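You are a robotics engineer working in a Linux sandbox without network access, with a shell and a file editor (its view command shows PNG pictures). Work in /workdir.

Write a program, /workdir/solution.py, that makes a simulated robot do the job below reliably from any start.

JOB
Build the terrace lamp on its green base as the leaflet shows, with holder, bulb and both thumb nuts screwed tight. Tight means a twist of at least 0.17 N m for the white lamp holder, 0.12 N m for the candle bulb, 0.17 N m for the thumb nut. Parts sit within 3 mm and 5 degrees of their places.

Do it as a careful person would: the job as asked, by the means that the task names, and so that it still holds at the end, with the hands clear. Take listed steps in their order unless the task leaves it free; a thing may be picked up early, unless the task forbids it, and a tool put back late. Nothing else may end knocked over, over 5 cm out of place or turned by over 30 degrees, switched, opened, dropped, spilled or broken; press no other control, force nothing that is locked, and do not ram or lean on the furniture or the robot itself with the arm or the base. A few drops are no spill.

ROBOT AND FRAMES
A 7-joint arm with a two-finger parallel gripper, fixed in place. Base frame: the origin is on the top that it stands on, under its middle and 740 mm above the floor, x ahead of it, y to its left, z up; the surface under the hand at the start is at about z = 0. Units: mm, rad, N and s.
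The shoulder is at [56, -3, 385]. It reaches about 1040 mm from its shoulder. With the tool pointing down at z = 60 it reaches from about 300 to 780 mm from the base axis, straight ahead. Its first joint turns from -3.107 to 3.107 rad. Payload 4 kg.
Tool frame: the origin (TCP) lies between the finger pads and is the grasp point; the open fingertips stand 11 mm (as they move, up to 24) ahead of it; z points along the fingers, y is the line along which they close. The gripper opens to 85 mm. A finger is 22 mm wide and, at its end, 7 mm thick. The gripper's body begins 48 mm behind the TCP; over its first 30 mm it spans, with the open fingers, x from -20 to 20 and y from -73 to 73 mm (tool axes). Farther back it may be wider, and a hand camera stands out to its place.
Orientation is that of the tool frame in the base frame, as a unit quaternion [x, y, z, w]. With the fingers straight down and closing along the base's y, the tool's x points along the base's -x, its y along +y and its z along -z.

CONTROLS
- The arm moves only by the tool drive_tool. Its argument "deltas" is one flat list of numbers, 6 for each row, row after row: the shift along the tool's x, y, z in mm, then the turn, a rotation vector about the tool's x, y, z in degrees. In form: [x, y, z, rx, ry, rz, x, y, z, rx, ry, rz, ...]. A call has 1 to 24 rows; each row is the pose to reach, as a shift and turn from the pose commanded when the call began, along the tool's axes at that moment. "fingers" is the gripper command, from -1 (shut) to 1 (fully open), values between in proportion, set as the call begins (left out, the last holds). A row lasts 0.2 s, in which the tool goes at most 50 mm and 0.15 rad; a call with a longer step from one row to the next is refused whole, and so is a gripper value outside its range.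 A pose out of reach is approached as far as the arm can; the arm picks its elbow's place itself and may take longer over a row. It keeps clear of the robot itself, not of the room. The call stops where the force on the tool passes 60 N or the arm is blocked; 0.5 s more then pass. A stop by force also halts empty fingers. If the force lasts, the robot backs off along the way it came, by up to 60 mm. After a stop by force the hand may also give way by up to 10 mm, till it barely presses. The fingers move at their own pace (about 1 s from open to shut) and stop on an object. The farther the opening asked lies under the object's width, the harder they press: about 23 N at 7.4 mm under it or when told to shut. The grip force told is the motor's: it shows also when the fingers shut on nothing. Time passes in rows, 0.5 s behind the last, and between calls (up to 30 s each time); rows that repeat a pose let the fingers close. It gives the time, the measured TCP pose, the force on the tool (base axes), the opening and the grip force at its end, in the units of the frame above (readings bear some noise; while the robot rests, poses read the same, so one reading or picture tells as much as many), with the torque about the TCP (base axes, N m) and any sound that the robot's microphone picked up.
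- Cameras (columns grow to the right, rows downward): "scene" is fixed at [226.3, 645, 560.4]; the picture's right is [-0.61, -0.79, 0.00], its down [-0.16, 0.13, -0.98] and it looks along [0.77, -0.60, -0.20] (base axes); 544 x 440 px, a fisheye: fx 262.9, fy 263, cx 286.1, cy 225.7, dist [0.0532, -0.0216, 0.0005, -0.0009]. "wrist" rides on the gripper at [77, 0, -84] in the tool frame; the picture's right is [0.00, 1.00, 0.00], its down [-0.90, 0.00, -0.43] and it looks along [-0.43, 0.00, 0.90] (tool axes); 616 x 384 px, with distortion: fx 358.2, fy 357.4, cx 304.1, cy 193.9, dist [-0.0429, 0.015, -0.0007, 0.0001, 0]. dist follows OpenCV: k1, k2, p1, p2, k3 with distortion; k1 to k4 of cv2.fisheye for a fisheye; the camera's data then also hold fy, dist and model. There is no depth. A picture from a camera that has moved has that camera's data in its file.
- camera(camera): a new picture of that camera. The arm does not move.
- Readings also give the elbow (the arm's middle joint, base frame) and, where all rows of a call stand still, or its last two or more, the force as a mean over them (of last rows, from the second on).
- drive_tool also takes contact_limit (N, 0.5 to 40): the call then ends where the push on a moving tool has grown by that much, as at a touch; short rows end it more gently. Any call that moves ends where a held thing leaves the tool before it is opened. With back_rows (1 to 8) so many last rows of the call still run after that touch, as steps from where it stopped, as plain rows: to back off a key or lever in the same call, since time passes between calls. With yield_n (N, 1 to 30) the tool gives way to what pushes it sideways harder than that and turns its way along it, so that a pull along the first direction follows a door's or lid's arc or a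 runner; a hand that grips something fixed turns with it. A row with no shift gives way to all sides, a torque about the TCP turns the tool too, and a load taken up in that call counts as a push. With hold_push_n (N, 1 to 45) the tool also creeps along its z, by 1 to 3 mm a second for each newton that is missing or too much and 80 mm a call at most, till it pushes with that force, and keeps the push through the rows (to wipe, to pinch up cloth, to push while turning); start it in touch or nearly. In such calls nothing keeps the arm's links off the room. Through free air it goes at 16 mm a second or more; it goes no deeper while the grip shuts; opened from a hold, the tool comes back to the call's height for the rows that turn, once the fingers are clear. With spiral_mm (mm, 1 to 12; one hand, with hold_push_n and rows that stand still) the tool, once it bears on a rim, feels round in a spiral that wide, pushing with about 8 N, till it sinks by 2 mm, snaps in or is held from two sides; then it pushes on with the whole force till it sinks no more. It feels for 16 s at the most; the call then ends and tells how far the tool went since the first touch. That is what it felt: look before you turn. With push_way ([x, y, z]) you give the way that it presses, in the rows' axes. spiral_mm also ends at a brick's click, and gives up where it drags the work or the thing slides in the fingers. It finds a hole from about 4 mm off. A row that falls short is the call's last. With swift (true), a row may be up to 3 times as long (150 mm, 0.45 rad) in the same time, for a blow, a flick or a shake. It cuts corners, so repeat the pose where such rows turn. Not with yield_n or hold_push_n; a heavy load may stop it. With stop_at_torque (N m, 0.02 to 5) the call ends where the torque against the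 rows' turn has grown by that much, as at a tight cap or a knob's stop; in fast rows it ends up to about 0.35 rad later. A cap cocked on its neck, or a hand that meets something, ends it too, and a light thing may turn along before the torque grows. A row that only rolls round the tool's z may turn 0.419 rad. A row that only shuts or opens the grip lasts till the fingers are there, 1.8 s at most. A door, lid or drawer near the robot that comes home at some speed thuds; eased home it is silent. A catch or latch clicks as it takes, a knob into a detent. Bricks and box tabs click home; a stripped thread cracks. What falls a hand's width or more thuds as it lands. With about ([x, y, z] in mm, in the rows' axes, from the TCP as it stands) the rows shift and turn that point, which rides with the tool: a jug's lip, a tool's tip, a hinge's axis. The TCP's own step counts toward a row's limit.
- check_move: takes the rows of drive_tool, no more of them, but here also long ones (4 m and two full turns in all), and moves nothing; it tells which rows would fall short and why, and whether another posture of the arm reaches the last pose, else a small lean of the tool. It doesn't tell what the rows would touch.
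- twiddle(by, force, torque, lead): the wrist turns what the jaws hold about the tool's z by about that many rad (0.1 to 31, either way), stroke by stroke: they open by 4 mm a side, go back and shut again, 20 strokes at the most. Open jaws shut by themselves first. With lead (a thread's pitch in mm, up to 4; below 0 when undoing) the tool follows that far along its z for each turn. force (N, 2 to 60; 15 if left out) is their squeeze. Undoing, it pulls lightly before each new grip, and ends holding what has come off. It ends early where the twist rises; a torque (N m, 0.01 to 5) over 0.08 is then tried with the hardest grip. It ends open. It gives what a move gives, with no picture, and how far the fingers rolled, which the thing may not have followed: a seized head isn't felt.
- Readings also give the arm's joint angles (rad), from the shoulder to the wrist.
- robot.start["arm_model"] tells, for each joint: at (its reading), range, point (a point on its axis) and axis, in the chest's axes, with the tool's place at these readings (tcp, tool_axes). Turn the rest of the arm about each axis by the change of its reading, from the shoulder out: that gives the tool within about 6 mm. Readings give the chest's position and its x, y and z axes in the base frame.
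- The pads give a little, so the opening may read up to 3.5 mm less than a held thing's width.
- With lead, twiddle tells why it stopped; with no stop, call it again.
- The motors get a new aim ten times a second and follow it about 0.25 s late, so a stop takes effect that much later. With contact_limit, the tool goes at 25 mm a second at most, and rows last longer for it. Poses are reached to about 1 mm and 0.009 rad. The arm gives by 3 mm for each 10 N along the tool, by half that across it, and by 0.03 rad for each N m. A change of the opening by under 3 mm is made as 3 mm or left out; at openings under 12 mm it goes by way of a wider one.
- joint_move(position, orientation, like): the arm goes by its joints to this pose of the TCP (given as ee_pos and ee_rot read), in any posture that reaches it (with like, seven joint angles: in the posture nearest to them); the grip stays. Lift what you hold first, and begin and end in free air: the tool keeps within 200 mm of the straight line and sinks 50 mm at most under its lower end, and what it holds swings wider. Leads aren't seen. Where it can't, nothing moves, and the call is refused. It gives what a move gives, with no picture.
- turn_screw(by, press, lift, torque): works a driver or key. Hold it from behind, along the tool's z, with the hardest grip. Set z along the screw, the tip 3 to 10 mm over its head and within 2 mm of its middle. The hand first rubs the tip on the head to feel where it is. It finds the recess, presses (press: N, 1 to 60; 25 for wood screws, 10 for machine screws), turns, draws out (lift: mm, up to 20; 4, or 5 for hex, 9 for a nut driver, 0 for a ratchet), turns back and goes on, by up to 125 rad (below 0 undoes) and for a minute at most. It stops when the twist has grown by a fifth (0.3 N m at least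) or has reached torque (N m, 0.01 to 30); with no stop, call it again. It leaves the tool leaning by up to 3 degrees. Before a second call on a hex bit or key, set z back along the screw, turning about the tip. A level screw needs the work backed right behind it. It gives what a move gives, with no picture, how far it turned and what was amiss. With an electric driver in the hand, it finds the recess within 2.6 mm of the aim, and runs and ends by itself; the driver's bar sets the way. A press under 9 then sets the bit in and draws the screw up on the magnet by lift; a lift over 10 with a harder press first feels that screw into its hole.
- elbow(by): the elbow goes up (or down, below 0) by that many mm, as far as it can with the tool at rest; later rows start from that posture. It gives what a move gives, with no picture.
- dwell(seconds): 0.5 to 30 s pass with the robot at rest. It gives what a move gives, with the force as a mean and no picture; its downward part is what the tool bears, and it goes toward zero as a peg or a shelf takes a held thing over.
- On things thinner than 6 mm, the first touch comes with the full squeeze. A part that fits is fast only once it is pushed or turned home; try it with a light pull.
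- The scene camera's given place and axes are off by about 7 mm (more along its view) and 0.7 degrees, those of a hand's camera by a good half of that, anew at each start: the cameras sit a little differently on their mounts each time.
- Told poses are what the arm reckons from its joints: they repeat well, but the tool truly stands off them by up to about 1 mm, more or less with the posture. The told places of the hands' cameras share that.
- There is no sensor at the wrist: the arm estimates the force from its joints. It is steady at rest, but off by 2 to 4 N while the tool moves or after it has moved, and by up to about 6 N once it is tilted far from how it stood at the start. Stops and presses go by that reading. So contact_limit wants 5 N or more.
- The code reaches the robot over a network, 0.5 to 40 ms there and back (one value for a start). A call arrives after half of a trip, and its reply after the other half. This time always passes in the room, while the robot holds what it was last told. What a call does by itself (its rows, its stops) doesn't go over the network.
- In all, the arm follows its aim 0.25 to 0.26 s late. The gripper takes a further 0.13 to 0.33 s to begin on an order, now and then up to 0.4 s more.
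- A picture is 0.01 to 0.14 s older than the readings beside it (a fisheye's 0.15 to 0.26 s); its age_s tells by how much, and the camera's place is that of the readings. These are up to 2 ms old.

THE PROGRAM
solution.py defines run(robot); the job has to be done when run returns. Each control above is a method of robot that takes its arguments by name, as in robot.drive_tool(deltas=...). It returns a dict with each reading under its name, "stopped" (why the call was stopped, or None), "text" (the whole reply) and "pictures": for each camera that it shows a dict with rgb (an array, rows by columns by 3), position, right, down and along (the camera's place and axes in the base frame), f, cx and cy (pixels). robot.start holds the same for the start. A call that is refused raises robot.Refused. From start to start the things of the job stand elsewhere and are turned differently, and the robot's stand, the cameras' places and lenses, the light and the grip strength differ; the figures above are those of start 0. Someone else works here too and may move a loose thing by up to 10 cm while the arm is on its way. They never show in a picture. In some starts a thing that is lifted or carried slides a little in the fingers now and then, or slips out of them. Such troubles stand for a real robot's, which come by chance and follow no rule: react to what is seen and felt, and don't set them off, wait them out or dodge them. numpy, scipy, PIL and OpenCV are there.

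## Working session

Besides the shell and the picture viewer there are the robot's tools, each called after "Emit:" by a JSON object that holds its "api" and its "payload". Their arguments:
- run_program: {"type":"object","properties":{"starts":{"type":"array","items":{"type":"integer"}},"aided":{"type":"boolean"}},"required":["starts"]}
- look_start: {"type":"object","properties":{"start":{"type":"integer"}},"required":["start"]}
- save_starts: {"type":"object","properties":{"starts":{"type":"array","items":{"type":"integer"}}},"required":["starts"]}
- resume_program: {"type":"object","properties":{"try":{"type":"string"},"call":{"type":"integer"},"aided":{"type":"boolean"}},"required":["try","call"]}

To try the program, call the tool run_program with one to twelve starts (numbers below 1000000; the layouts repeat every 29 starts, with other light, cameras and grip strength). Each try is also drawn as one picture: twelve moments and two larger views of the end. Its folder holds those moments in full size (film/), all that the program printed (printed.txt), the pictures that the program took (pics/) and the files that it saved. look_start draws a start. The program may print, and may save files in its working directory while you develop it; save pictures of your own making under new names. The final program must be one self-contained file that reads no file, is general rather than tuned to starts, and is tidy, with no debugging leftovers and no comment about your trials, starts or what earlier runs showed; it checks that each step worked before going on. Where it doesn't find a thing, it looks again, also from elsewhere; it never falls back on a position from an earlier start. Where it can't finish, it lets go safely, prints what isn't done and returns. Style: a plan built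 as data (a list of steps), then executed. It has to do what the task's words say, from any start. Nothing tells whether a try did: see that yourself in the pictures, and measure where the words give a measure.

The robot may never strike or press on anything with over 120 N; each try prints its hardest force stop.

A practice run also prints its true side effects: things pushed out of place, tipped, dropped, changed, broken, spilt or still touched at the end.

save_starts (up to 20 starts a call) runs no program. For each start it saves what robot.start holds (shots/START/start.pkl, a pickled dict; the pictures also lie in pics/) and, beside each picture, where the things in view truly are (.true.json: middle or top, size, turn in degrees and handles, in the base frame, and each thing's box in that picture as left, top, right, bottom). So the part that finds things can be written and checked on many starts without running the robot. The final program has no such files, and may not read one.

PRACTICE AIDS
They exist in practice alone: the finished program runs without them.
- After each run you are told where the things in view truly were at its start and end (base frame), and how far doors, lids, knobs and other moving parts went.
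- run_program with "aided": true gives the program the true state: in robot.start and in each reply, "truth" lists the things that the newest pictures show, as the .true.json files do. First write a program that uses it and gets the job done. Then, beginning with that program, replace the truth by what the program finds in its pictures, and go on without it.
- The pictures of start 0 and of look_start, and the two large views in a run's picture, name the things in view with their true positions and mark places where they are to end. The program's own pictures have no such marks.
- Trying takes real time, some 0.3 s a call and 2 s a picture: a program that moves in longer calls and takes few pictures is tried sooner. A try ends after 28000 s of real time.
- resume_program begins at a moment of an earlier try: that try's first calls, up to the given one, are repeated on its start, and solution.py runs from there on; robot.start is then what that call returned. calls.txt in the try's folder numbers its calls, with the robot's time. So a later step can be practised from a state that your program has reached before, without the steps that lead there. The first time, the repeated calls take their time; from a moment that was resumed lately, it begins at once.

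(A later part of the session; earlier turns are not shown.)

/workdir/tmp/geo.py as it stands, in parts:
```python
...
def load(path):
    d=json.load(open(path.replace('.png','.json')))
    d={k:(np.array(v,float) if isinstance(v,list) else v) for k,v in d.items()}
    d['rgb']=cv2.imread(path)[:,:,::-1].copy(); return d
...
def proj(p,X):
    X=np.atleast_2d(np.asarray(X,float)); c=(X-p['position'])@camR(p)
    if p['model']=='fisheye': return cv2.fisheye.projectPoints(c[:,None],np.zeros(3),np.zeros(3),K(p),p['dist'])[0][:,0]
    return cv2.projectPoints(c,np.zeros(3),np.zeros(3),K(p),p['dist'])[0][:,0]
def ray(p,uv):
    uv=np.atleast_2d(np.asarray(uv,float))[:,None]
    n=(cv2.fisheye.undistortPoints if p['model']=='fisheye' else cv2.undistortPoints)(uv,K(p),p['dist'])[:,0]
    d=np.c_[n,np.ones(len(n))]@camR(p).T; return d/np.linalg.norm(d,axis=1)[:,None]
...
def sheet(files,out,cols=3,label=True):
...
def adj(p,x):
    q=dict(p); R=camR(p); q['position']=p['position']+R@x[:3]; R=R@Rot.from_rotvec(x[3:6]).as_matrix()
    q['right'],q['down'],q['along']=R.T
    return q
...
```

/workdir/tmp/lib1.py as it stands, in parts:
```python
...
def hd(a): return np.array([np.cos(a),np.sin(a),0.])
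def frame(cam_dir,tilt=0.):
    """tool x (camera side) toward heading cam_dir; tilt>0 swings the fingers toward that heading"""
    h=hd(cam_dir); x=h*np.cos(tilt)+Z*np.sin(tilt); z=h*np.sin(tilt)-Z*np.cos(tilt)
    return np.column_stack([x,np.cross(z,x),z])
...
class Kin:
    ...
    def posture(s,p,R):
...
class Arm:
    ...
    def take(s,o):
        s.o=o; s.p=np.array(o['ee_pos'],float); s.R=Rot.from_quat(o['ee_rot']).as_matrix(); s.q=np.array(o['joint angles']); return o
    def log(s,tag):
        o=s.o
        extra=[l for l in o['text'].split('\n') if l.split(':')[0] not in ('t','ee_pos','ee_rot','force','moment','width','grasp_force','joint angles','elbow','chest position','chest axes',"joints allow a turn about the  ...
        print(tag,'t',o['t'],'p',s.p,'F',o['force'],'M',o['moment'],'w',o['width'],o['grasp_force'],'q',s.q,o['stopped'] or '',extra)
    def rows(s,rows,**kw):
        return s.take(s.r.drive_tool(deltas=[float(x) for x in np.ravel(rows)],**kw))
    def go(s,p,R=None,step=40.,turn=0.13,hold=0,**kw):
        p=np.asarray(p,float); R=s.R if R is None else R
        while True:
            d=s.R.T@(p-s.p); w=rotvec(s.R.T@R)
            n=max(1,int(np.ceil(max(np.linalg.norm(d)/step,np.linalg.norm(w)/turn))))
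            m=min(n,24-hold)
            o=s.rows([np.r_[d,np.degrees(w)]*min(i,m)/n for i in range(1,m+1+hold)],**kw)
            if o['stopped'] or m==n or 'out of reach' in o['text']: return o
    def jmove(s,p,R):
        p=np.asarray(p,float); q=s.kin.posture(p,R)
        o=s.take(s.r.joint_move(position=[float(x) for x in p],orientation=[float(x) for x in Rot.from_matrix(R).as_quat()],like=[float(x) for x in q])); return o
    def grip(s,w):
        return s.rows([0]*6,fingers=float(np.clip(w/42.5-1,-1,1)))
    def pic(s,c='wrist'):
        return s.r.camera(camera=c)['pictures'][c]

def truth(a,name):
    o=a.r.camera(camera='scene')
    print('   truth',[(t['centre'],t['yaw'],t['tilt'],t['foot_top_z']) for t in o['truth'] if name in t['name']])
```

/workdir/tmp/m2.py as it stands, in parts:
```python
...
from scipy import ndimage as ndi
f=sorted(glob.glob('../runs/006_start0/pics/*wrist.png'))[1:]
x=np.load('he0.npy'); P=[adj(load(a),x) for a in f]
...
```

Emit:
{"api": "resume_program", "payload": {"try": "009_start0", "call": 19, "aided": true}}

```text
start 0: the program ran to its end; ended at 153 s after 15 calls; force stops 0; side effects: none; picture: runs/010_start0/film.png
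truly, at the start (base frame, mm): red gasket middle [690.0, -280.0, 15.0], turned 90.0 degrees; lamp glass middle [364.0, -319.0, 56.0], turned -83.0 degrees; brass guard middle [211.0, -258.0, 64.0], turned 129.0 degrees; white lamp holder middle [563.0, -100.0, 16.0], turned -125.0 degrees; candle bulb middle [684.0, -44.0, 18.0], turned -129.0 degrees; thumb nut middle [328.0, -221.0, 7.0], turned -56.0 degrees; thumb nut middle [482.0, -96.0, 7.0], turned -131.0 degrees; leaflet middle [610.0, -515.0, 133.0], turned 172.0 degrees
truly, at the end (base frame, mm): red gasket middle [690.0, -280.0, 15.0], turned 90.0 degrees; lamp glass middle [364.0, -319.0, 56.0], turned -83.0 degrees; brass guard middle [211.0, -258.0, 64.0], turned 129.0 degrees; white lamp holder middle [510.0, -220.0, 52.0], turned -129.0 degrees; candle bulb middle [684.0, -44.0, 18.0], turned -129.0 degrees; thumb nut middle [328.0, -221.0, 7.0], turned -56.0 degrees; thumb nut middle [482.0, -96.0, 7.0], turned -131.0 degrees; leaflet middle [610.0, -515.0, 133.0], turned 172.0 degrees
] M [-0.12, 0.01, 0.26] w 44.5 0.0 q [-0.05  0.98  0.68  1.68 -0.84  0.79 -1.87]  ['mean force: [-0.74, 0.14, -0.72]', 'fingers rolled: 6.283', 'strokes: 3']
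{'stopped': None, 't': 69.8, 'mean force': [-0.74, 0.14, -0.72], 'width': 44.5, 'grasp_force': 0.0, 'fingers rolled': 6.283, 'strokes': 3}
   truth [([510.0, -220.0, 54.0], 56.0, 0, [39.0, 70.0])]
tw6.28 t 102.7 p [ 509.5 -219.9   79.2] F [-0.6, 1.1, 0.6] M [-0.21, -0.23, 0.03] w 44.5 0.0 q [-0.05  0.98  0.67  1.69 -0.84  0.78 -1.86]  ['mean force: [-0.43, 1.11, 0.58]', 'fingers rolled: 6.283', 'strokes: 3']
{'stopped': None, 't': 102.7, 'mean force': [-0.43, 1.11, 0.58], 'width': 44.5, 'grasp_force': 0.0, 'fingers rolled': 6.283, 'strokes': 3}
   truth [([510.0, -220.0, 53.0], 56.0, 0, [37.0, 68.0])]
tw6.28 t 129.6 p [ 509.9 -219.5   77.9] F [-0.3, 0.1, -0.5] M [-0.21, -0.03, 0.08] w 44.5 0.1 q [-0.2   0.92  0.41  1.69 -0.56  0.64 -1.  ] the twist at the wrist rose to the torque asked for ['mean force: [-0.31, 0.33, -0.49]', 'fingers rolled: 3.072', 'strokes: 3', 'stopped: the twist at the wrist rose to the torque asked for']
{'stopped': 'the twist at the wrist rose to the torque asked for', 't': 129.6, 'mean force': [-0.31, 0.33, -0.49], 'width': 44.5, 'grasp_force': 0.1, 'fingers rolled': 3.072, 'strokes': 3}
   truth [([510.0, -220.0, 52.0], -125.0, 0, [36.0, 67.0])]
tw6.28 t 141.8 p [ 509.9 -219.5   77.8] F [-1.2, 0.5, 0.4] M [-0.25, -0.25, 0.01] w 44.5 0.0 q [-0.19  0.92  0.42  1.69 -0.57  0.65 -1.01] the twist at the wrist rose to the torque asked for ['mean force: [-1.18, 0.71, 0.53]', 'fingers rolled: 0.017', 'strokes: 2', 'stopped: the twist at the wrist rose to the torque asked for']
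{'stopped': 'the twist at the wrist rose to the torque asked for', 't': 141.8, 'mean force': [-1.18, 0.71, 0.53], 'width': 44.5, 'grasp_force': 0.0, 'fingers rolled': 0.017, 'strokes': 2}
   truth [([510.0, -220.0, 52.0], -127.0, 0, [36.0, 67.0])]
tw6.28 t 153.2 p [ 510.  -219.6   77.8] F [0.5, 0.1, 1.4] M [-0.23, 0.05, 0.04] w 44.5 0.0 q [-0.19  0.92  0.43  1.68 -0.57  0.66 -1.03] the twist at the wrist rose to the torque asked for ['mean force: [0.51, 0.47, 1.37]', 'fingers rolled: 0.017', 'strokes: 2', 'stopped: the twist at the wrist rose to the torque asked for']
{'stopped': 'the twist at the wrist rose to the torque asked for', 't': 153.2, 'mean force': [0.51, 0.47, 1.37], 'width': 44.5, 'grasp_force': 0.0, 'fingers rolled': 0.017, 'strokes': 2}
   truth [([510.0, -220.0, 52.0], -129.0, 0, [36.0, 67.0])]
```

```bash
cd /workdir; grep -v "^{" runs/010_start0/printed.txt; cat runs/010_start0/calls.txt | tail -18
```

```text
start t 24.2 p [ 510.1 -219.8   81.6] F [-0.1, 0.2, 1.1] M [-0.23, 0.05, 0.2] w 29.1 22.3 q [-0.48  0.88 -0.03  1.67  0.05  0.59  0.42]  ['taken']
tw1.0 t 30.3 p [ 510.  -220.4   81.6] F [0.7, 1.0, 1.4] M [-0.36, 0.1, 0.19] w 44.5 0.0 q [-0.32  0.89  0.22  1.67 -0.29  0.61 -0.3 ]  ['mean force: [0.7, 0.86, 1.37]', 'fingers rolled: 0.995', 'strokes: 1']
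   truth [([510.0, -220.0, 56.0], 171.0, 0, [41.0, 72.0])]
tw2.0 t 38.2 p [ 509.1 -219.9   81. ] F [0.2, 1.2, -0.1] M [-0.29, 0.03, 0.09] w 44.5 0.2 q [-0.04  0.99  0.7   1.69 -0.85  0.8  -1.86]  ['mean force: [0.12, 0.89, 0.01]', 'fingers rolled: 2.007', 'strokes: 2']
   truth [([510.0, -220.0, 56.0], 56.0, 0, [40.0, 71.0])]
tw6.28 t 69.8 p [ 510.  -220.    80.3] F [-0.8, 0.2, -0.7] M [-0.12, 0.01, 0.26] w 44.5 0.0 q [-0.05  0.98  0.68  1.68 -0.84  0.79 -1.87]  ['mean force: [-0.74, 0.14, -0.72]', 'fingers rolled: 6.283', 'strokes: 3']
   truth [([510.0, -220.0, 54.0], 56.0, 0, [39.0, 70.0])]
tw6.28 t 102.7 p [ 509.5 -219.9   79.2] F [-0.6, 1.1, 0.6] M [-0.21, -0.23, 0.03] w 44.5 0.0 q [-0.05  0.98  0.67  1.69 -0.84  0.78 -1.86]  ['mean force: [-0.43, 1.11, 0.58]', 'fingers rolled: 6.283', 'strokes: 3']
   truth [([510.0, -220.0, 53.0], 56.0, 0, [37.0, 68.0])]
tw6.28 t 129.6 p [ 509.9 -219.5   77.9] F [-0.3, 0.1, -0.5] M [-0.21, -0.03, 0.08] w 44.5 0.1 q [-0.2   0.92  0.41  1.69 -0.56  0.64 -1.  ] the twist at the wrist rose to the torque asked for ['mean force: [-0.31, 0.33, -0.49]', 'fingers rolled: 3.072', 'strokes: 3', 'stopped: the twist at the wrist rose to the torque asked for']
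   truth [([510.0, -220.0, 52.0], -125.0, 0, [36.0, 67.0])]
tw6.28 t 141.8 p [ 509.9 -219.5   77.8] F [-1.2, 0.5, 0.4] M [-0.25, -0.25, 0.01] w 44.5 0.0 q [-0.19  0.92  0.42  1.69 -0.57  0.65 -1.01] the twist at the wrist rose to the torque asked for ['mean force: [-1.18, 0.71, 0.53]', 'fingers rolled: 0.017', 'strokes: 2', 'stopped: the twist at the wrist rose to the torque asked for']
   truth [([510.0, -220.0, 52.0], -127.0, 0, [36.0, 67.0])]
tw6.28 t 153.2 p [ 510.  -219.6   77.8] F [0.5, 0.1, 1.4] M [-0.23, 0.05, 0.04] w 44.5 0.0 q [-0.19  0.92  0.43  1.68 -0.57  0.66 -1.03] the twist at the wrist rose to the torque asked for ['mean force: [0.51, 0.47, 1.37]', 'fingers rolled: 0.017', 'strokes: 2', 'stopped: the twist at the wrist rose to the torque asked for']
   truth [([510.0, -220.0, 52.0], -129.0, 0, [36.0, 67.0])]
17 22.1 s camera
18 24.2 s drive_tool
19 24.2 s camera
20 30.3 s twiddle
21 30.3 s camera
22 38.2 s twiddle
23 38.2 s camera
24 69.8 s twiddle
25 69.8 s camera
26 102.7 s twiddle
27 102.7 s camera
28 129.6 s twiddle
29 129.6 s camera
30 141.8 s twiddle
31 141.8 s camera
32 153.2 s twiddle
33 153.2 s camera
34 153.2 s camera
```

View /workdir/runs/010_start0/film.png

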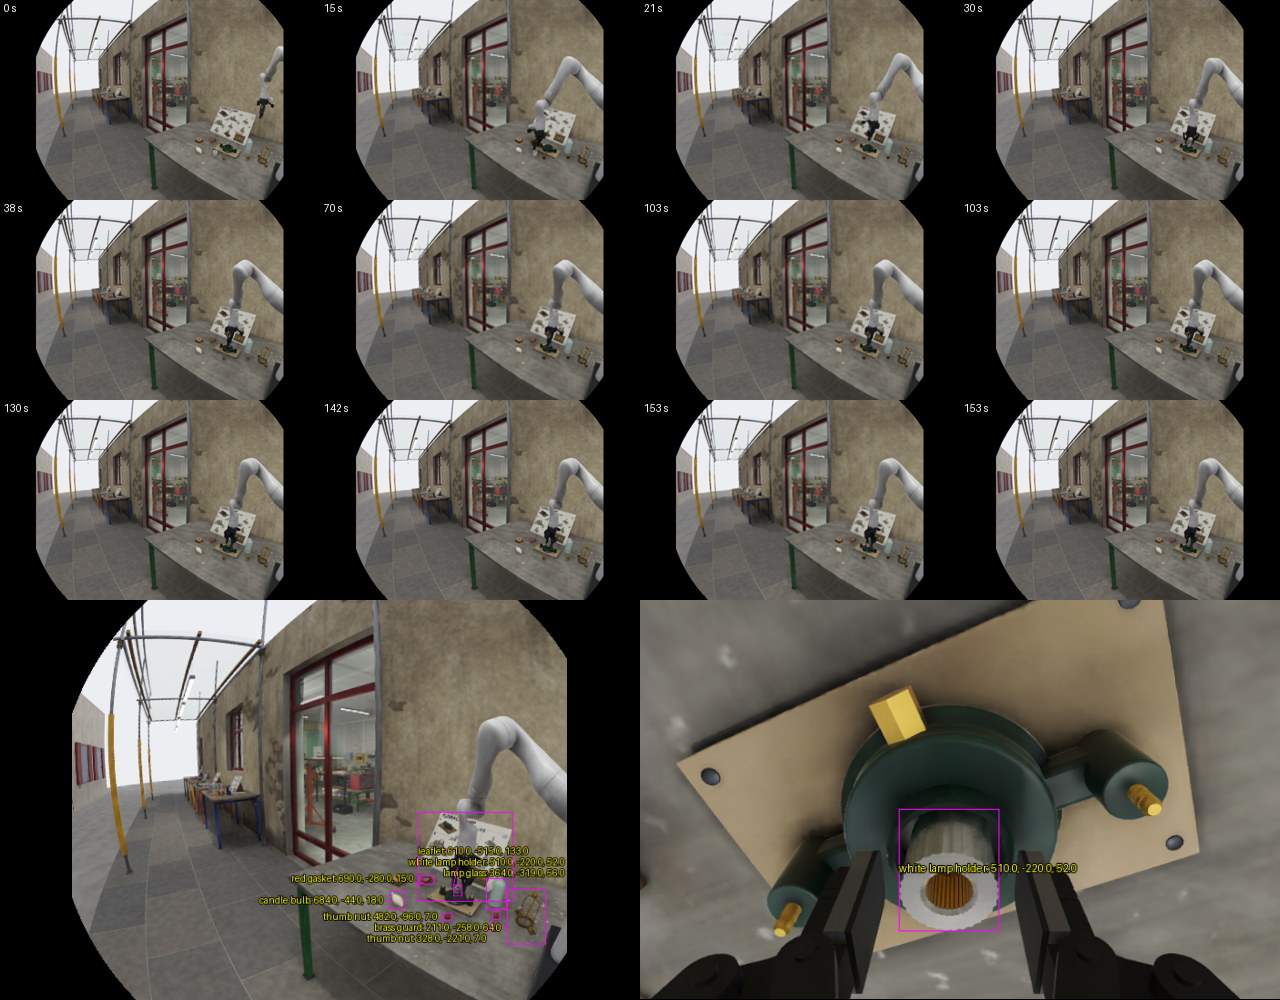

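```bash
cd /workdir; cat tmp/lib1.py > solution.py; cat >> solution.py <<'E'
def yawof(a): return np.degrees(np.arctan2(a.R[1,0],a.R[0,0]))
def run(robot):
    a=Arm(robot); a.log('start'); truth(a,'holder')
    a.grip(0); a.log('grip')
    for i in range(12):
        a.rows([[0,0,0,0,0,2]]*4); print('cw',round(yawof(a),1),a.o['moment'],a.o['force'],a.o['grasp_force'],a.o['text'].split('\n')[-1][:80] if 'sound' in a.o['text'] else '')
        if i%2: truth(a,'holder')
    a.log('end')
    a.grip(44); a.log('open')
    a.rows([[0,0,0,0,0,2]]*4); a.log('free')
    for tq in (.4,.8,1.5):
        o=a.take(robot.twiddle(by=1,lead=1.5,torque=tq)); a.log(f'tw{tq}'); truth(a,'holder')
E
```

```text
(no output)
```

Emit:
{"api": "resume_program", "payload": {"try": "010_start0", "call": 29, "aided": true}}

```text
start 0: the program ran to its end; ended at 185 s after 28 calls; force stops 0; side effects: none; picture: runs/011_start0/film.png
truly, at the start (base frame, mm): red gasket middle [690.0, -280.0, 15.0], turned 90.0 degrees; lamp glass middle [364.0, -319.0, 56.0], turned -83.0 degrees; brass guard middle [211.0, -258.0, 64.0], turned 129.0 degrees; white lamp holder middle [563.0, -100.0, 16.0], turned -125.0 degrees; candle bulb middle [684.0, -44.0, 18.0], turned -129.0 degrees; thumb nut middle [328.0, -221.0, 7.0], turned -56.0 degrees; thumb nut middle [482.0, -96.0, 7.0], turned -131.0 degrees; leaflet middle [610.0, -515.0, 133.0], turned 172.0 degrees
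truly, at the end (base frame, mm): red gasket middle [690.0, -280.0, 15.0], turned 90.0 degrees; lamp glass middle [364.0, -319.0, 56.0], turned -83.0 degrees; brass guard middle [211.0, -258.0, 64.0], turned 129.0 degrees; white lamp holder middle [510.0, -220.0, 52.0], turned -130.0 degrees; candle bulb middle [684.0, -44.0, 18.0], turned -129.0 degrees; thumb nut middle [328.0, -221.0, 7.0], turned -56.0 degrees; thumb nut middle [482.0, -96.0, 7.0], turned -131.0 degrees; leaflet middle [610.0, -515.0, 133.0], turned 172.0 degrees
 -219.3   77.8] F [-0.4, 0.1, -0.3] M [-0.21, -0.02, 0.08] w 28.8 22.6 q [-0.2   0.92  0.41  1.69 -0.56  0.64 -1.  ]  ['mean force: [-0.35, 0.1, -0.51]']
cw -111.3 [-0.25, 0.0, 0.36] [-0.3, 0.1, -1.3] 22.8 
cw -113.5 [-0.35, -0.08, 0.36] [-1.0, 1.4, 0.0] 23.0 
   truth [([510.0, -220.0, 52.0], -129.0, 0, [36.0, 67.0])]
cw -115.3 [-0.3, 0.1, 0.46] [0.5, 0.8, 0.7] 22.6 
cw -117.1 [-0.42, -0.08, 0.54] [-0.4, 1.5, -0.3] 23.2 
   truth [([510.0, -220.0, 52.0], -130.0, 0, [36.0, 67.0])]
cw -119.1 [-0.33, -0.12, 0.55] [-1.2, 0.5, 0.2] 23.1 
cw -121.3 [-0.36, -0.05, 0.52] [-0.3, 1.0, 0.3] 22.6 
   truth [([510.0, -220.0, 52.0], -130.0, 0, [36.0, 67.0])]
cw -123.1 [-0.49, -0.04, 0.51] [0.3, 2.8, 0.0] 22.6 
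cw -125.5 [-0.26, -0.02, 0.43] [-0.3, 0.9, 0.2] 22.3 
   truth [([510.0, -220.0, 52.0], -130.0, 0, [36.0, 67.0])]
cw -127.2 [-0.24, -0.02, 0.4] [-0.6, 0.7, -0.4] 22.2 
cw -129.6 [-0.31, -0.15, 0.28] [-0.6, 0.6, -0.7] 23.0 
   truth [([510.0, -220.0, 52.0], -130.0, 0, [36.0, 67.0])]
cw -131.5 [-0.22, -0.04, 0.24] [-0.6, 0.0, -0.9] 22.8 
cw -133.7 [-0.38, 0.0, 0.28] [-0.5, 1.2, -0.7] 23.2 
   truth [([510.0, -220.0, 52.0], -130.0, 0, [36.0, 67.0])]
end t 146.7 p [ 509.8 -219.2   77.7] F [-0.5, 1.2, -0.7] M [-0.38, 0.0, 0.28] w 30.1 23.2 q [-0.14  0.94  0.52  1.69 -0.68  0.69 -1.32]  ['mean force: [-0.49, 1.37, -0.63]']
open t 148.0 p [ 509.8 -219.2   77.6] F [-0.7, 1.7, -0.8] M [-0.4, -0.04, 0.1] w 44.0 0.1 q [-0.14  0.94  0.52  1.69 -0.68  0.69 -1.32]  ['mean force: [-0.58, 1.55, -0.79]']
free t 149.3 p [ 509.4 -219.1   77.6] F [-0.5, 1.1, -0.1] M [-0.3, -0.24, 0.1] w 44.0 0.1 q [-0.13  0.94  0.53  1.7  -0.69  0.69 -1.35]  ['mean force: [0.07, 0.99, -0.02]']
tw0.4 t 157.1 p [ 509.9 -219.7   77.6] F [-0.9, 1.0, 1.3] M [-0.46, -0.14, 0.2] w 44.8 0.0 q [-0.02  1.    0.73  1.7  -0.9   0.81 -2.2 ]  ['mean force: [-0.69, 1.21, 1.17]', 'fingers rolled: 0.995', 'strokes: 1']
   truth [([510.0, -220.0, 52.0], -130.0, 0, [36.0, 67.0])]
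tw0.8 t 171.2 p [ 509.6 -219.4   78.2] F [-0.7, -0.1, -1.0] M [-0.23, -0.14, 0.14] w 45.1 0.1 q [-0.02  0.99  0.71  1.7  -0.88  0.79 -2.14]  ['mean force: [-0.7, 0.14, -0.73]', 'fingers rolled: 0.995', 'strokes: 2']
   truth [([510.0, -220.0, 52.0], -130.0, 0, [36.0, 67.0])]
tw1.5 t 185.3 p [ 509.5 -219.9   79.2] F [0.3, 0.3, -1.1] M [-0.36, 0.05, 0.31] w 44.8 0.0 q [-0.03  0.99  0.7   1.7  -0.85  0.78 -2.1 ]  ['mean force: [0.5, 0.34, -0.83]', 'fingers rolled: 0.995', 'strokes: 2']
   truth [([510.0, -220.0, 52.0], -130.0, 0, [36.0, 67.0])]
```

```bash
cd /workdir; cat runs/011_start0/printed.txt
```

```text
start t 129.6 p [ 509.5 -219.3   77.8] F [-0.3, 0.1, -0.5] M [-0.21, -0.03, 0.08] w 44.5 0.0 q [-0.2   0.92  0.41  1.69 -0.56  0.64 -1.  ]  ['taken']
   truth [([510.0, -220.0, 52.0], -125.0, 0, [36.0, 67.0])]
grip t 131.0 p [ 509.5 -219.3   77.8] F [-0.4, 0.1, -0.3] M [-0.21, -0.02, 0.08] w 28.8 22.6 q [-0.2   0.92  0.41  1.69 -0.56  0.64 -1.  ]  ['mean force: [-0.35, 0.1, -0.51]']
cw -111.3 [-0.25, 0.0, 0.36] [-0.3, 0.1, -1.3] 22.8 
cw -113.5 [-0.35, -0.08, 0.36] [-1.0, 1.4, 0.0] 23.0 
   truth [([510.0, -220.0, 52.0], -129.0, 0, [36.0, 67.0])]
cw -115.3 [-0.3, 0.1, 0.46] [0.5, 0.8, 0.7] 22.6 
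cw -117.1 [-0.42, -0.08, 0.54] [-0.4, 1.5, -0.3] 23.2 
   truth [([510.0, -220.0, 52.0], -130.0, 0, [36.0, 67.0])]
cw -119.1 [-0.33, -0.12, 0.55] [-1.2, 0.5, 0.2] 23.1 
cw -121.3 [-0.36, -0.05, 0.52] [-0.3, 1.0, 0.3] 22.6 
   truth [([510.0, -220.0, 52.0], -130.0, 0, [36.0, 67.0])]
cw -123.1 [-0.49, -0.04, 0.51] [0.3, 2.8, 0.0] 22.6 
cw -125.5 [-0.26, -0.02, 0.43] [-0.3, 0.9, 0.2] 22.3 
   truth [([510.0, -220.0, 52.0], -130.0, 0, [36.0, 67.0])]
cw -127.2 [-0.24, -0.02, 0.4] [-0.6, 0.7, -0.4] 22.2 
cw -129.6 [-0.31, -0.15, 0.28] [-0.6, 0.6, -0.7] 23.0 
   truth [([510.0, -220.0, 52.0], -130.0, 0, [36.0, 67.0])]
cw -131.5 [-0.22, -0.04, 0.24] [-0.6, 0.0, -0.9] 22.8 
cw -133.7 [-0.38, 0.0, 0.28] [-0.5, 1.2, -0.7] 23.2 
   truth [([510.0, -220.0, 52.0], -130.0, 0, [36.0, 67.0])]
end t 146.7 p [ 509.8 -219.2   77.7] F [-0.5, 1.2, -0.7] M [-0.38, 0.0, 0.28] w 30.1 23.2 q [-0.14  0.94  0.52  1.69 -0.68  0.69 -1.32]  ['mean force: [-0.49, 1.37, -0.63]']
open t 148.0 p [ 509.8 -219.2   77.6] F [-0.7, 1.7, -0.8] M [-0.4, -0.04, 0.1] w 44.0 0.1 q [-0.14  0.94  0.52  1.69 -0.68  0.69 -1.32]  ['mean force: [-0.58, 1.55, -0.79]']
free t 149.3 p [ 509.4 -219.1   77.6] F [-0.5, 1.1, -0.1] M [-0.3, -0.24, 0.1] w 44.0 0.1 q [-0.13  0.94  0.53  1.7  -0.69  0.69 -1.35]  ['mean force: [0.07, 0.99, -0.02]']
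tw0.4 t 157.1 p [ 509.9 -219.7   77.6] F [-0.9, 1.0, 1.3] M [-0.46, -0.14, 0.2] w 44.8 0.0 q [-0.02  1.    0.73  1.7  -0.9   0.81 -2.2 ]  ['mean force: [-0.69, 1.21, 1.17]', 'fingers rolled: 0.995', 'strokes: 1']
   truth [([510.0, -220.0, 52.0], -130.0, 0, [36.0, 67.0])]
tw0.8 t 171.2 p [ 509.6 -219.4   78.2] F [-0.7, -0.1, -1.0] M [-0.23, -0.14, 0.14] w 45.1 0.1 q [-0.02  0.99  0.71  1.7  -0.88  0.79 -2.14]  ['mean force: [-0.7, 0.14, -0.73]', 'fingers rolled: 0.995', 'strokes: 2']
   truth [([510.0, -220.0, 52.0], -130.0, 0, [36.0, 67.0])]
tw1.5 t 185.3 p [ 509.5 -219.9   79.2] F [0.3, 0.3, -1.1] M [-0.36, 0.05, 0.31] w 44.8 0.0 q [-0.03  0.99  0.7   1.7  -0.85  0.78 -2.1 ]  ['mean force: [0.5, 0.34, -0.83]', 'fingers rolled: 0.995', 'strokes: 2']
   truth [([510.0, -220.0, 52.0], -130.0, 0, [36.0, 67.0])]
```

```bash
cd /workdir/tmp; cat > m5.py <<'E'
from geo import *
from scipy.optimize import least_squares
f=sorted(glob.glob('../runs/006_start0/pics/*wrist.png'))[1:]
x=np.load('he0.npy'); P=[adj(load(a),x) for a in f]
obs=[]
for i in (12,13,15,17):
    p=P[i]; im=cv2.resize(p['rgb'],None,fx=4,fy=4,interpolation=cv2.INTER_CUBIC).astype(float)
    m=((im[...,0]>165)&(im[...,0]-im[...,2]>14)).astype(np.uint8)
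    n,l=cv2.connectedComponents(m); u=proj(p,[680,-42,20])[0]*4
    c=max(cv2.findContours((l==l[int(u[1]),int(u[0])]).astype(np.uint8),0,1)[0],key=len)[::6,0]
    obs.append((p,ray(p,(c+.5)/4-.5)))
def sd(Q,prof):
    best=None
    for a,b in zip(prof[:-1],prof[1:]):
        n=np.array([b[1]-a[1],a[0]-b[0]]); n/=np.linalg.norm(n); d=(Q-a)@n
        best=d if best is None else np.maximum(best,d)
    return best
def res(v,show=False):
    c=v[:3]; ax=np.array([np.cos(v[3])*np.cos(v[4]),np.sin(v[3])*np.cos(v[4]),np.sin(v[4])])
    pr=np.array([[0,v[5]],[v[6],v[5]],[v[7],v[8]],[v[9],v[10]],[v[11],v[12]],[v[13],v[14]],[v[15],42],[0,42]])
    out=[]
    for p,d in obs:
        t=(d@(c-p['position']))[:,None]+np.linspace(-45,45,181)
        X=p['position']+d[:,None]*t[...,None]-c; h=X@ax; r=np.linalg.norm(X-h[...,None]*ax,axis=-1)
        out.append(sd(np.stack([r,h],-1),pr).min(1))
    if show: print(pr+[0,42],c,ax)
    return np.concatenate(out)
r=least_squares(res,[684,-44,18,np.radians(160),-.2,-22,9,15,-10,17.5,2,15,18,9,34,3],loss='soft_l1',f_scale=.3)
print(np.std(r.fun)); res(r.x,True); print(np.degrees(r.x[3:5]))
v=r.x; c=v[:3]; ax=np.array([np.cos(v[3])*np.cos(v[4]),np.sin(v[3])*np.cos(v[4]),np.sin(v[4])])
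p=P[12]; side=np.cross(ax,p['position']-c); side/=np.linalg.norm(side); k=12
s,h=np.mgrid[-22:22:1/k,-50:50:1/k]
m=proj(p,(c+h[...,None]*ax+s[...,None]*side).reshape(-1,3)).reshape(*s.shape,2).astype(np.float32)
im=cv2.remap(p['rgb'][:,:,::-1],m[...,0],m[...,1],cv2.INTER_CUBIC)
for a in range(0,90,5): cv2.line(im,((a+8)*k,0),((a+8)*k,44*k),(0,255,255),1); cv2.putText(im,str(a),((a+8)*k,15),0,.5,(0,0,255))
for a in range(-20,21,5): cv2.line(im,(0,(a+22)*k),(100*k,(a+22)*k),(0,255,255),1)
cv2.imwrite('a.png',im)
E
python3 m5.py
```

```text
1.1313857476008242
[[ 0.         21.84716525]
 [ 8.62515228 21.84716525]
 [12.92617841 34.19413211]
 [15.2931519  47.35711035]
 [15.21436499 55.30858459]
 [ 7.88903561 73.62021758]
 [ 2.82648114 84.        ]
 [ 0.         84.        ]] [684.60081854 -43.61992062  20.76631104] [-0.93101556  0.34211866 -0.12714108]
[159.82322264  -7.30441718]
```

View /workdir/tmp/a.png

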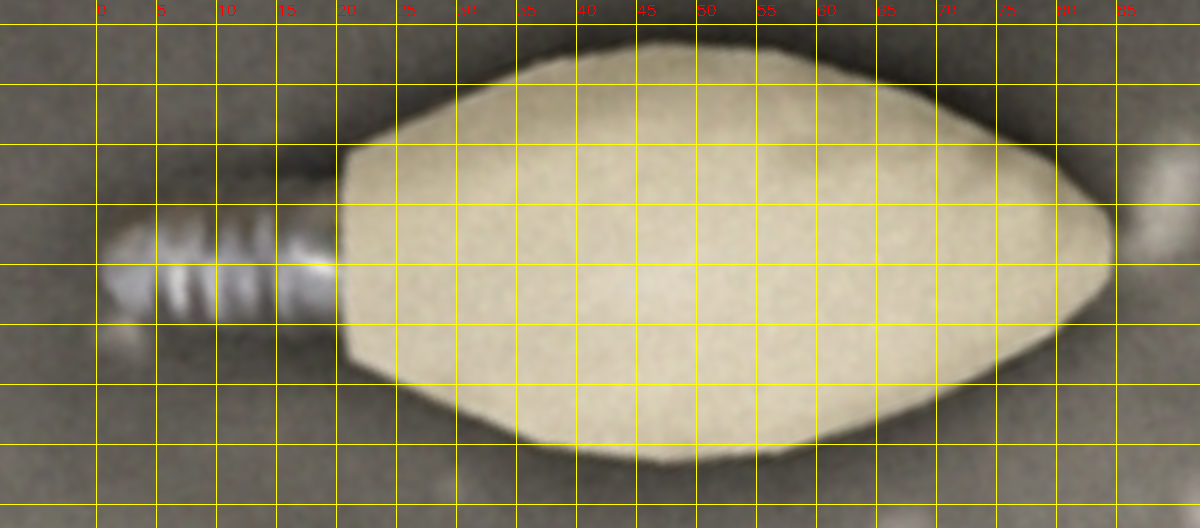

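```bash
cd /workdir; cat tmp/lib1.py > solution.py; cat >> solution.py <<'E'
def run(robot):
    a=Arm(robot); a.log('start')
    a.go(a.p+Z*150); a.grip(60)
    h=np.radians(160); ax=hd(h)*np.cos(.2)-Z*np.sin(.2)
    G=np.array([684,-44,18.5])+ax*5
    R=frame(h+np.pi,np.radians(55)); p=G-R[:,2]*9+Z*1
    a.jmove(p-R[:,2]*60+Z*80,R); a.log('pre'); a.pic()
    a.go(p-R[:,2]*60,R); a.go(p,R,step=15); a.go(p,R); a.log('at'); a.pic()
    a.grip(0); a.log('grip'); a.pic()
    g=a.R.T@(G-a.p); u=a.R.T@ax; print(g,u)
    a.go(a.p+Z*180); truth(a,'bulb'); a.pic()
    th=np.arctan2(-u[0],-u[2])
    B=np.array([509.8,-220.1,0])
    for yaw in range(-180,180,15):
        R=frame(np.radians(yaw),th); print(yaw,np.degrees(th),R@u,a.kin.posture(B+Z*115-R@g,R))
    R=frame(np.radians(75),th)
    a.jmove(B+Z*200-R@g,R); a.log('over'); truth(a,'bulb'); a.pic()
    a.go(B+Z*(67+47+5)-R@g,R); a.go(B+Z*(67+47+5)-R@g,R); a.log('over'); truth(a,'bulb'); a.pic()
E
```

```text
(no output)
```

Emit:
{"api": "resume_program", "payload": {"try": "010_start0", "call": 29, "aided": true}}

```text
start 0: the program ran to its end; ended at 159 s after 20 calls; force stops 0; side effects: wl bulb is still touched; picture: runs/012_start0/film.png
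truly, at the start (base frame, mm): red gasket middle [690.0, -280.0, 15.0], turned 90.0 degrees; lamp glass middle [364.0, -319.0, 56.0], turned -83.0 degrees; brass guard middle [211.0, -258.0, 64.0], turned 129.0 degrees; white lamp holder middle [563.0, -100.0, 16.0], turned -125.0 degrees; candle bulb middle [684.0, -44.0, 18.0], turned -129.0 degrees; thumb nut middle [328.0, -221.0, 7.0], turned -56.0 degrees; thumb nut middle [482.0, -96.0, 7.0], turned -131.0 degrees; leaflet middle [610.0, -515.0, 133.0], turned 172.0 degrees
truly, at the end (base frame, mm): red gasket middle [690.0, -280.0, 15.0], turned 90.0 degrees; lamp glass middle [364.0, -319.0, 56.0], turned -83.0 degrees; brass guard middle [211.0, -258.0, 64.0], turned 129.0 degrees; white lamp holder middle [510.0, -220.0, 52.0], turned -125.0 degrees; candle bulb middle [511.0, -216.0, 119.0], turned -19.0 degrees; thumb nut middle [328.0, -221.0, 7.0], turned -56.0 degrees; thumb nut middle [482.0, -96.0, 7.0], turned -131.0 degrees; leaflet middle [610.0, -515.0, 133.0], turned 172.0 degrees
0.15  1.26  0.04  1.96 -0.45 -1.01 -0.08]  ['mean force: [-3.15, -1.33, 2.91]']
[-1.26  0.79  9.38] [-0.72 -0.   -0.69]
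   truth [([685.0, -43.0, 198.0], -131.0, 102, [166.0, 229.0])]
-180 46.30747451530072 [ 1.   -0.   -0.05] None
-165 46.30747451530072 [ 0.96  0.26 -0.05] [-0.24  1.35  0.    0.69  0.37  1.83 -2.68]
-150 46.30747451530072 [ 0.87  0.5  -0.05] [-0.16  1.25  0.    0.92  0.48  1.64 -2.59]
-135 46.30747451530072 [ 0.71  0.71 -0.05] [-0.1   1.16  0.    1.16  0.6   1.43 -2.54]
-120 46.30747451530072 [ 0.5   0.87 -0.05] [-0.04  1.08  0.    1.39  0.75  1.23 -2.52]
-105 46.30747451530072 [ 0.26  0.96 -0.05] [ 0.    1.01  0.    1.62  0.95  1.04 -2.56]
-90 46.30747451530072 [ 0.    1.   -0.05] [ 0.02  0.95  0.    1.84  1.23  0.87 -2.67]
-75 46.30747451530072 [-0.26  0.96 -0.05] [ 0.    0.9   0.    2.04 -1.5  -0.78  0.27]
-60 46.30747451530072 [-0.5   0.87 -0.05] [-0.06  0.89  0.    2.22 -1.01 -0.79  0.04]
-45 46.30747451530072 [-0.71  0.71 -0.05] [-0.2   0.89  0.    2.36 -0.54 -0.9  -0.08]
-30 46.30747451530072 [-0.87  0.5  -0.05] [-0.4   0.9   0.    2.42 -0.11 -0.99 -0.03]
-15 46.30747451530072 [-0.96  0.26 -0.05] [-0.62  0.9   0.    2.4   0.31 -0.96  0.07]
0 46.30747451530072 [-1.    0.   -0.05] [-0.79  0.89  0.    2.3   0.75 -0.84  0.05]
15 46.30747451530072 [-0.96 -0.26 -0.05] [-0.89  0.89  0.    2.15  1.24 -0.77 -0.13]
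30 46.30747451530072 [-0.87 -0.5  -0.05] [-0.93  0.92  0.    1.96 -1.43  0.81  2.77]
45 46.30747451530072 [-0.71 -0.71 -0.05] [-0.93  0.97  0.    1.74 -1.08  0.94  2.61]
60 46.30747451530072 [-0.5  -0.87 -0.05] [-0.9   1.04  0.    1.52 -0.84  1.13  2.54]
75 46.30747451530072 [-0.26 -0.96 -0.05] [-0.85  1.12  0.    1.29 -0.67  1.32  2.53]
90 46.30747451530072 [-0.   -1.   -0.05] [-0.79  1.2   0.    1.06 -0.54  1.53  2.56]
105 46.30747451530072 [ 0.26 -0.96 -0.05] [-0.72  1.3   0.    0.82 -0.42  1.73  2.64]
120 46.30747451530072 [ 0.5  -0.87 -0.05] [-0.64  1.39  0.    0.58 -0.31  1.92  2.75]
135 46.30747451530072 [ 0.71 -0.71 -0.05] None
150 46.30747451530072 [ 0.87 -0.5  -0.05] None
165 46.30747451530072 [ 0.96 -0.26 -0.05] None
over t 156.8 p [ 507.6 -225.6  207.7] F [-0.9, 2.5, -3.0] M [-0.05, -0.2, 0.05] w 34.4 22.3 q [-0.87  0.97 -0.04  1.3  -0.62  1.42  2.42]  []
   truth [([510.0, -216.0, 200.0], -20.0, 93, [174.0, 225.0])]
over t 158.7 p [ 508.  -225.6  126.5] F [-1.6, 2.4, 0.0] M [-0.23, -0.31, -0.11] w 34.4 22.8 q [-0.87  1.11 -0.04  1.28 -0.64  1.32  2.51]  []
   truth [([511.0, -216.0, 119.0], -19.0, 93, [93.0, 144.0])]
```

```bash
cd /workdir; cat > tmp/show.py <<'E'
import sys,glob; sys.path.insert(0,'/workdir/tmp')
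from geo import *
d=sorted(glob.glob('/workdir/runs/*'))[-1] if len(sys.argv)<2 or sys.argv[1]=='-' else glob.glob('/workdir/runs/'+sys.argv[1]+'*')[0]
f=sorted(glob.glob(d+'/pics/*wrist.png'))
sl=sys.argv[2] if len(sys.argv)>2 else '-9:'
f=eval('f['+sl+']'); print(d,len(f)); sheet(f,'/workdir/tmp/a.png',3)
E
head -12 $(ls -d runs/* | tail -1)/printed.txt; python3 tmp/show.py - -6:
```

```text
start t 129.6 p [ 509.5 -219.3   77.8] F [-0.3, 0.1, -0.5] M [-0.21, -0.03, 0.08] w 44.5 0.0 q [-0.2   0.92  0.41  1.69 -0.56  0.64 -1.  ]  ['taken']
pre t 138.5 p [625.9 -22.9 137.7] F [-1.8, -2.0, 2.7] M [0.18, 0.17, 0.5] w 60.5 0.1 q [ 0.2   0.95  0.01  2.22 -0.52 -0.98 -0.03]  []
at t 141.5 p [673.1 -39.2  23.8] F [-3.0, -1.4, 3.0] M [0.11, 0.23, 0.53] w 60.5 0.1 q [ 0.15  1.26  0.04  1.96 -0.45 -1.01 -0.08]  []
grip t 143.3 p [673.1 -39.2  23.9] F [-3.4, -1.3, 3.0] M [0.1, 0.19, 0.53] w 34.4 22.6 q [ 0.15  1.26  0.04  1.96 -0.45 -1.01 -0.08]  ['mean force: [-3.15, -1.33, 2.91]']
[-1.26  0.79  9.38] [-0.72 -0.   -0.69]
   truth [([685.0, -43.0, 198.0], -131.0, 102, [166.0, 229.0])]
-180 46.30747451530072 [ 1.   -0.   -0.05] None
-165 46.30747451530072 [ 0.96  0.26 -0.05] [-0.24  1.35  0.    0.69  0.37  1.83 -2.68]
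-150 46.30747451530072 [ 0.87  0.5  -0.05] [-0.16  1.25  0.    0.92  0.48  1.64 -2.59]
-135 46.30747451530072 [ 0.71  0.71 -0.05] [-0.1   1.16  0.    1.16  0.6   1.43 -2.54]
-120 46.30747451530072 [ 0.5   0.87 -0.05] [-0.04  1.08  0.    1.39  0.75  1.23 -2.52]
-105 46.30747451530072 [ 0.26  0.96 -0.05] [ 0.    1.01  0.    1.62  0.95  1.04 -2.56]
/workdir/runs/012_start0 6
```

View /workdir/tmp/a.png

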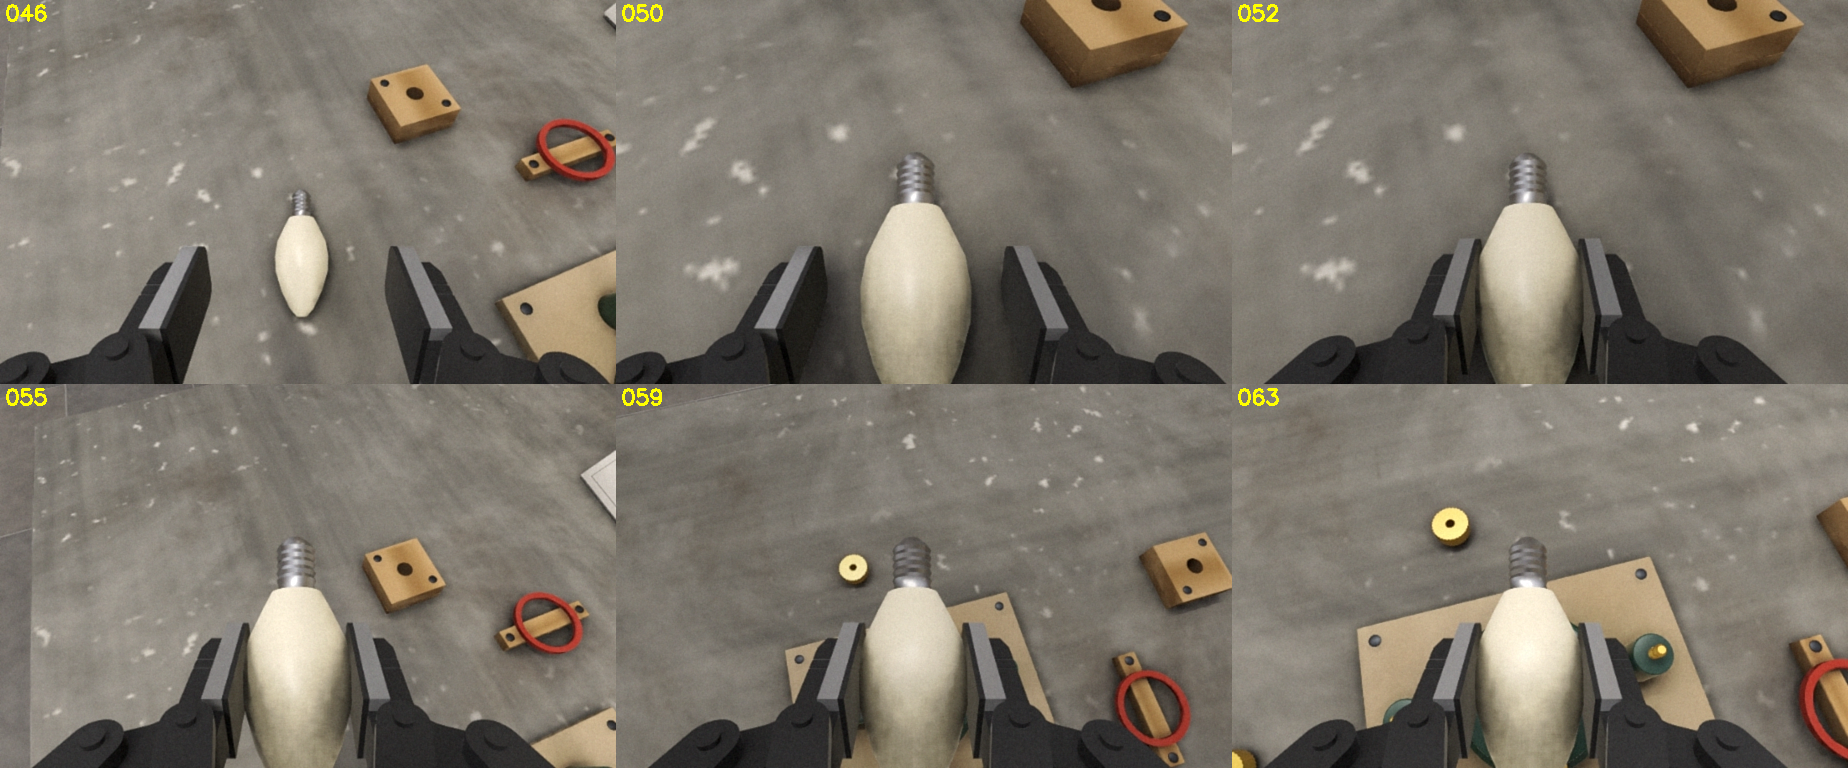

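```bash
cd /workdir; tail -3 runs/012_start0/calls.txt; cat tmp/lib1.py > solution.py; cat >> solution.py <<'E'
def run(robot):
    a=Arm(robot); a.log('start')
    g=np.array([-1.26,0.,9.38]); th=-np.radians(46.3)
    B=np.array([509.8,-220.1,0])
    a.go(a.p+Z*80)
    R=frame(np.radians(80),th)
    a.go(B+Z*200-R@g,R); a.log('over'); truth(a,'bulb'); a.pic()
    p=B+Z*(67+47+5)-R@g
    a.go(p,R); a.go(p,R); a.log('over'); a.pic()
    t=[t for t in robot.camera(camera='scene')['truth'] if 'bulb' in t['name']][0]; print(t)
    p=a.p+(B-t['centre'])*[1,1,0]
    a.go(p,R); truth(a,'bulb')
    a.go(p-Z*28,R,step=3,contact_limit=6); a.log('touch'); truth(a,'bulb'); a.pic()
    a.grip(55); a.log('open'); truth(a,'bulb'); a.pic()
    a.go(a.p-a.R[:,2]*70); truth(a,'bulb'); a.pic()
    R=frame(0); a.go(a.p+Z*60); a.jmove(B+Z*200,R); a.pic(); truth(a,'bulb')
E
```

```text
47 158.7 s drive_tool
48 158.7 s camera
49 158.7 s camera
```

Emit:
{"api": "resume_program", "payload": {"try": "012_start0", "call": 47, "aided": true}}

```text
start 0: the program ran to its end; ended at 174 s after 23 calls; force stops 0; side effects: none; picture: runs/013_start0/film.png
truly, at the start (base frame, mm): red gasket middle [690.0, -280.0, 15.0], turned 90.0 degrees; lamp glass middle [364.0, -319.0, 56.0], turned -83.0 degrees; brass guard middle [211.0, -258.0, 64.0], turned 129.0 degrees; white lamp holder middle [563.0, -100.0, 16.0], turned -125.0 degrees; candle bulb middle [684.0, -44.0, 18.0], turned -129.0 degrees; thumb nut middle [328.0, -221.0, 7.0], turned -56.0 degrees; thumb nut middle [482.0, -96.0, 7.0], turned -131.0 degrees; leaflet middle [610.0, -515.0, 133.0], turned 172.0 degrees
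truly, at the end (base frame, mm): red gasket middle [690.0, -280.0, 15.0], turned 90.0 degrees; lamp glass middle [364.0, -319.0, 56.0], turned -83.0 degrees; brass guard middle [211.0, -258.0, 64.0], turned 129.0 degrees; white lamp holder middle [510.0, -220.0, 52.0], turned -125.0 degrees; candle bulb middle [510.0, -220.0, 100.0], turned 52.0 degrees; thumb nut middle [328.0, -221.0, 7.0], turned -56.0 degrees; thumb nut middle [482.0, -96.0, 7.0], turned -131.0 degrees; leaflet middle [610.0, -515.0, 133.0], turned 172.0 degrees
start t 158.7 p [ 507.2 -225.4  126.2] F [-0.4, 1.2, -0.5] M [-0.17, -0.09, 0.14] w 33.9 22.8 q [-0.87  1.11 -0.04  1.29 -0.63  1.32  2.5 ]  []
over t 162.8 p [ 512.5 -212.7  205.9] F [0.2, 1.0, 1.0] M [-0.14, 0.27, 0.3] w 33.9 23.0 q [0.5  0.95 0.81 1.72 0.25 0.76 1.28]  []
   truth [([511.0, -221.0, 197.0], 53.0, 4, [153.0, 240.0])]
over t 164.7 p [ 511.9 -212.8  125.4] F [0.8, 0.8, 1.7] M [-0.1, 0.13, -0.13] w 33.9 22.9 q [0.47 1.11 0.75 1.72 0.23 0.64 1.19]  []
{'name': 'candle bulb', 'centre': [510.0, -221.0, 117.0], 'size': [35.0, 35.0, 84.0], 'yaw': 53.0, 'tilt': 5, 'foot_top_z': [73.0, 160.0]}
   truth [([510.0, -220.0, 116.0], 53.0, 4, [72.0, 160.0])]
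touch t 167.4 p [ 511.2 -211.8  109.5] F [0.7, 0.9, 2.1] M [-0.05, 0.11, 0.1] w 34.4 22.9 q [0.47 1.15 0.76 1.71 0.18 0.62 1.2 ] stopped in row 7: the force on the tool changed by as much as was asked; the commanded pose now lies on the row's line, as far along as the tool got ["stopped in row 7: the force on the tool changed by as much as was asked; the commanded pose now lies on the row's line, as far along as the tool got"]
   truth [([510.0, -220.0, 100.0], 52.0, 0, [58.0, 142.0])]
open t 168.7 p [ 512.1 -212.3  109.4] F [0.4, 0.3, 2.5] M [0.05, 0.12, 0.08] w 54.7 0.1 q [0.47 1.15 0.76 1.71 0.18 0.62 1.2 ]  ['mean force: [0.39, 0.66, 2.21]']
   truth [([510.0, -220.0, 100.0], 52.0, 0, [58.0, 142.0])]
   truth [([510.0, -220.0, 100.0], 52.0, 0, [58.0, 142.0])]
   truth [([510.0, -220.0, 100.0], 52.0, 0, [58.0, 142.0])]
```

```bash
cd /workdir; python3 tmp/show.py - -6:
```

```text
/workdir/runs/013_start0 6
```

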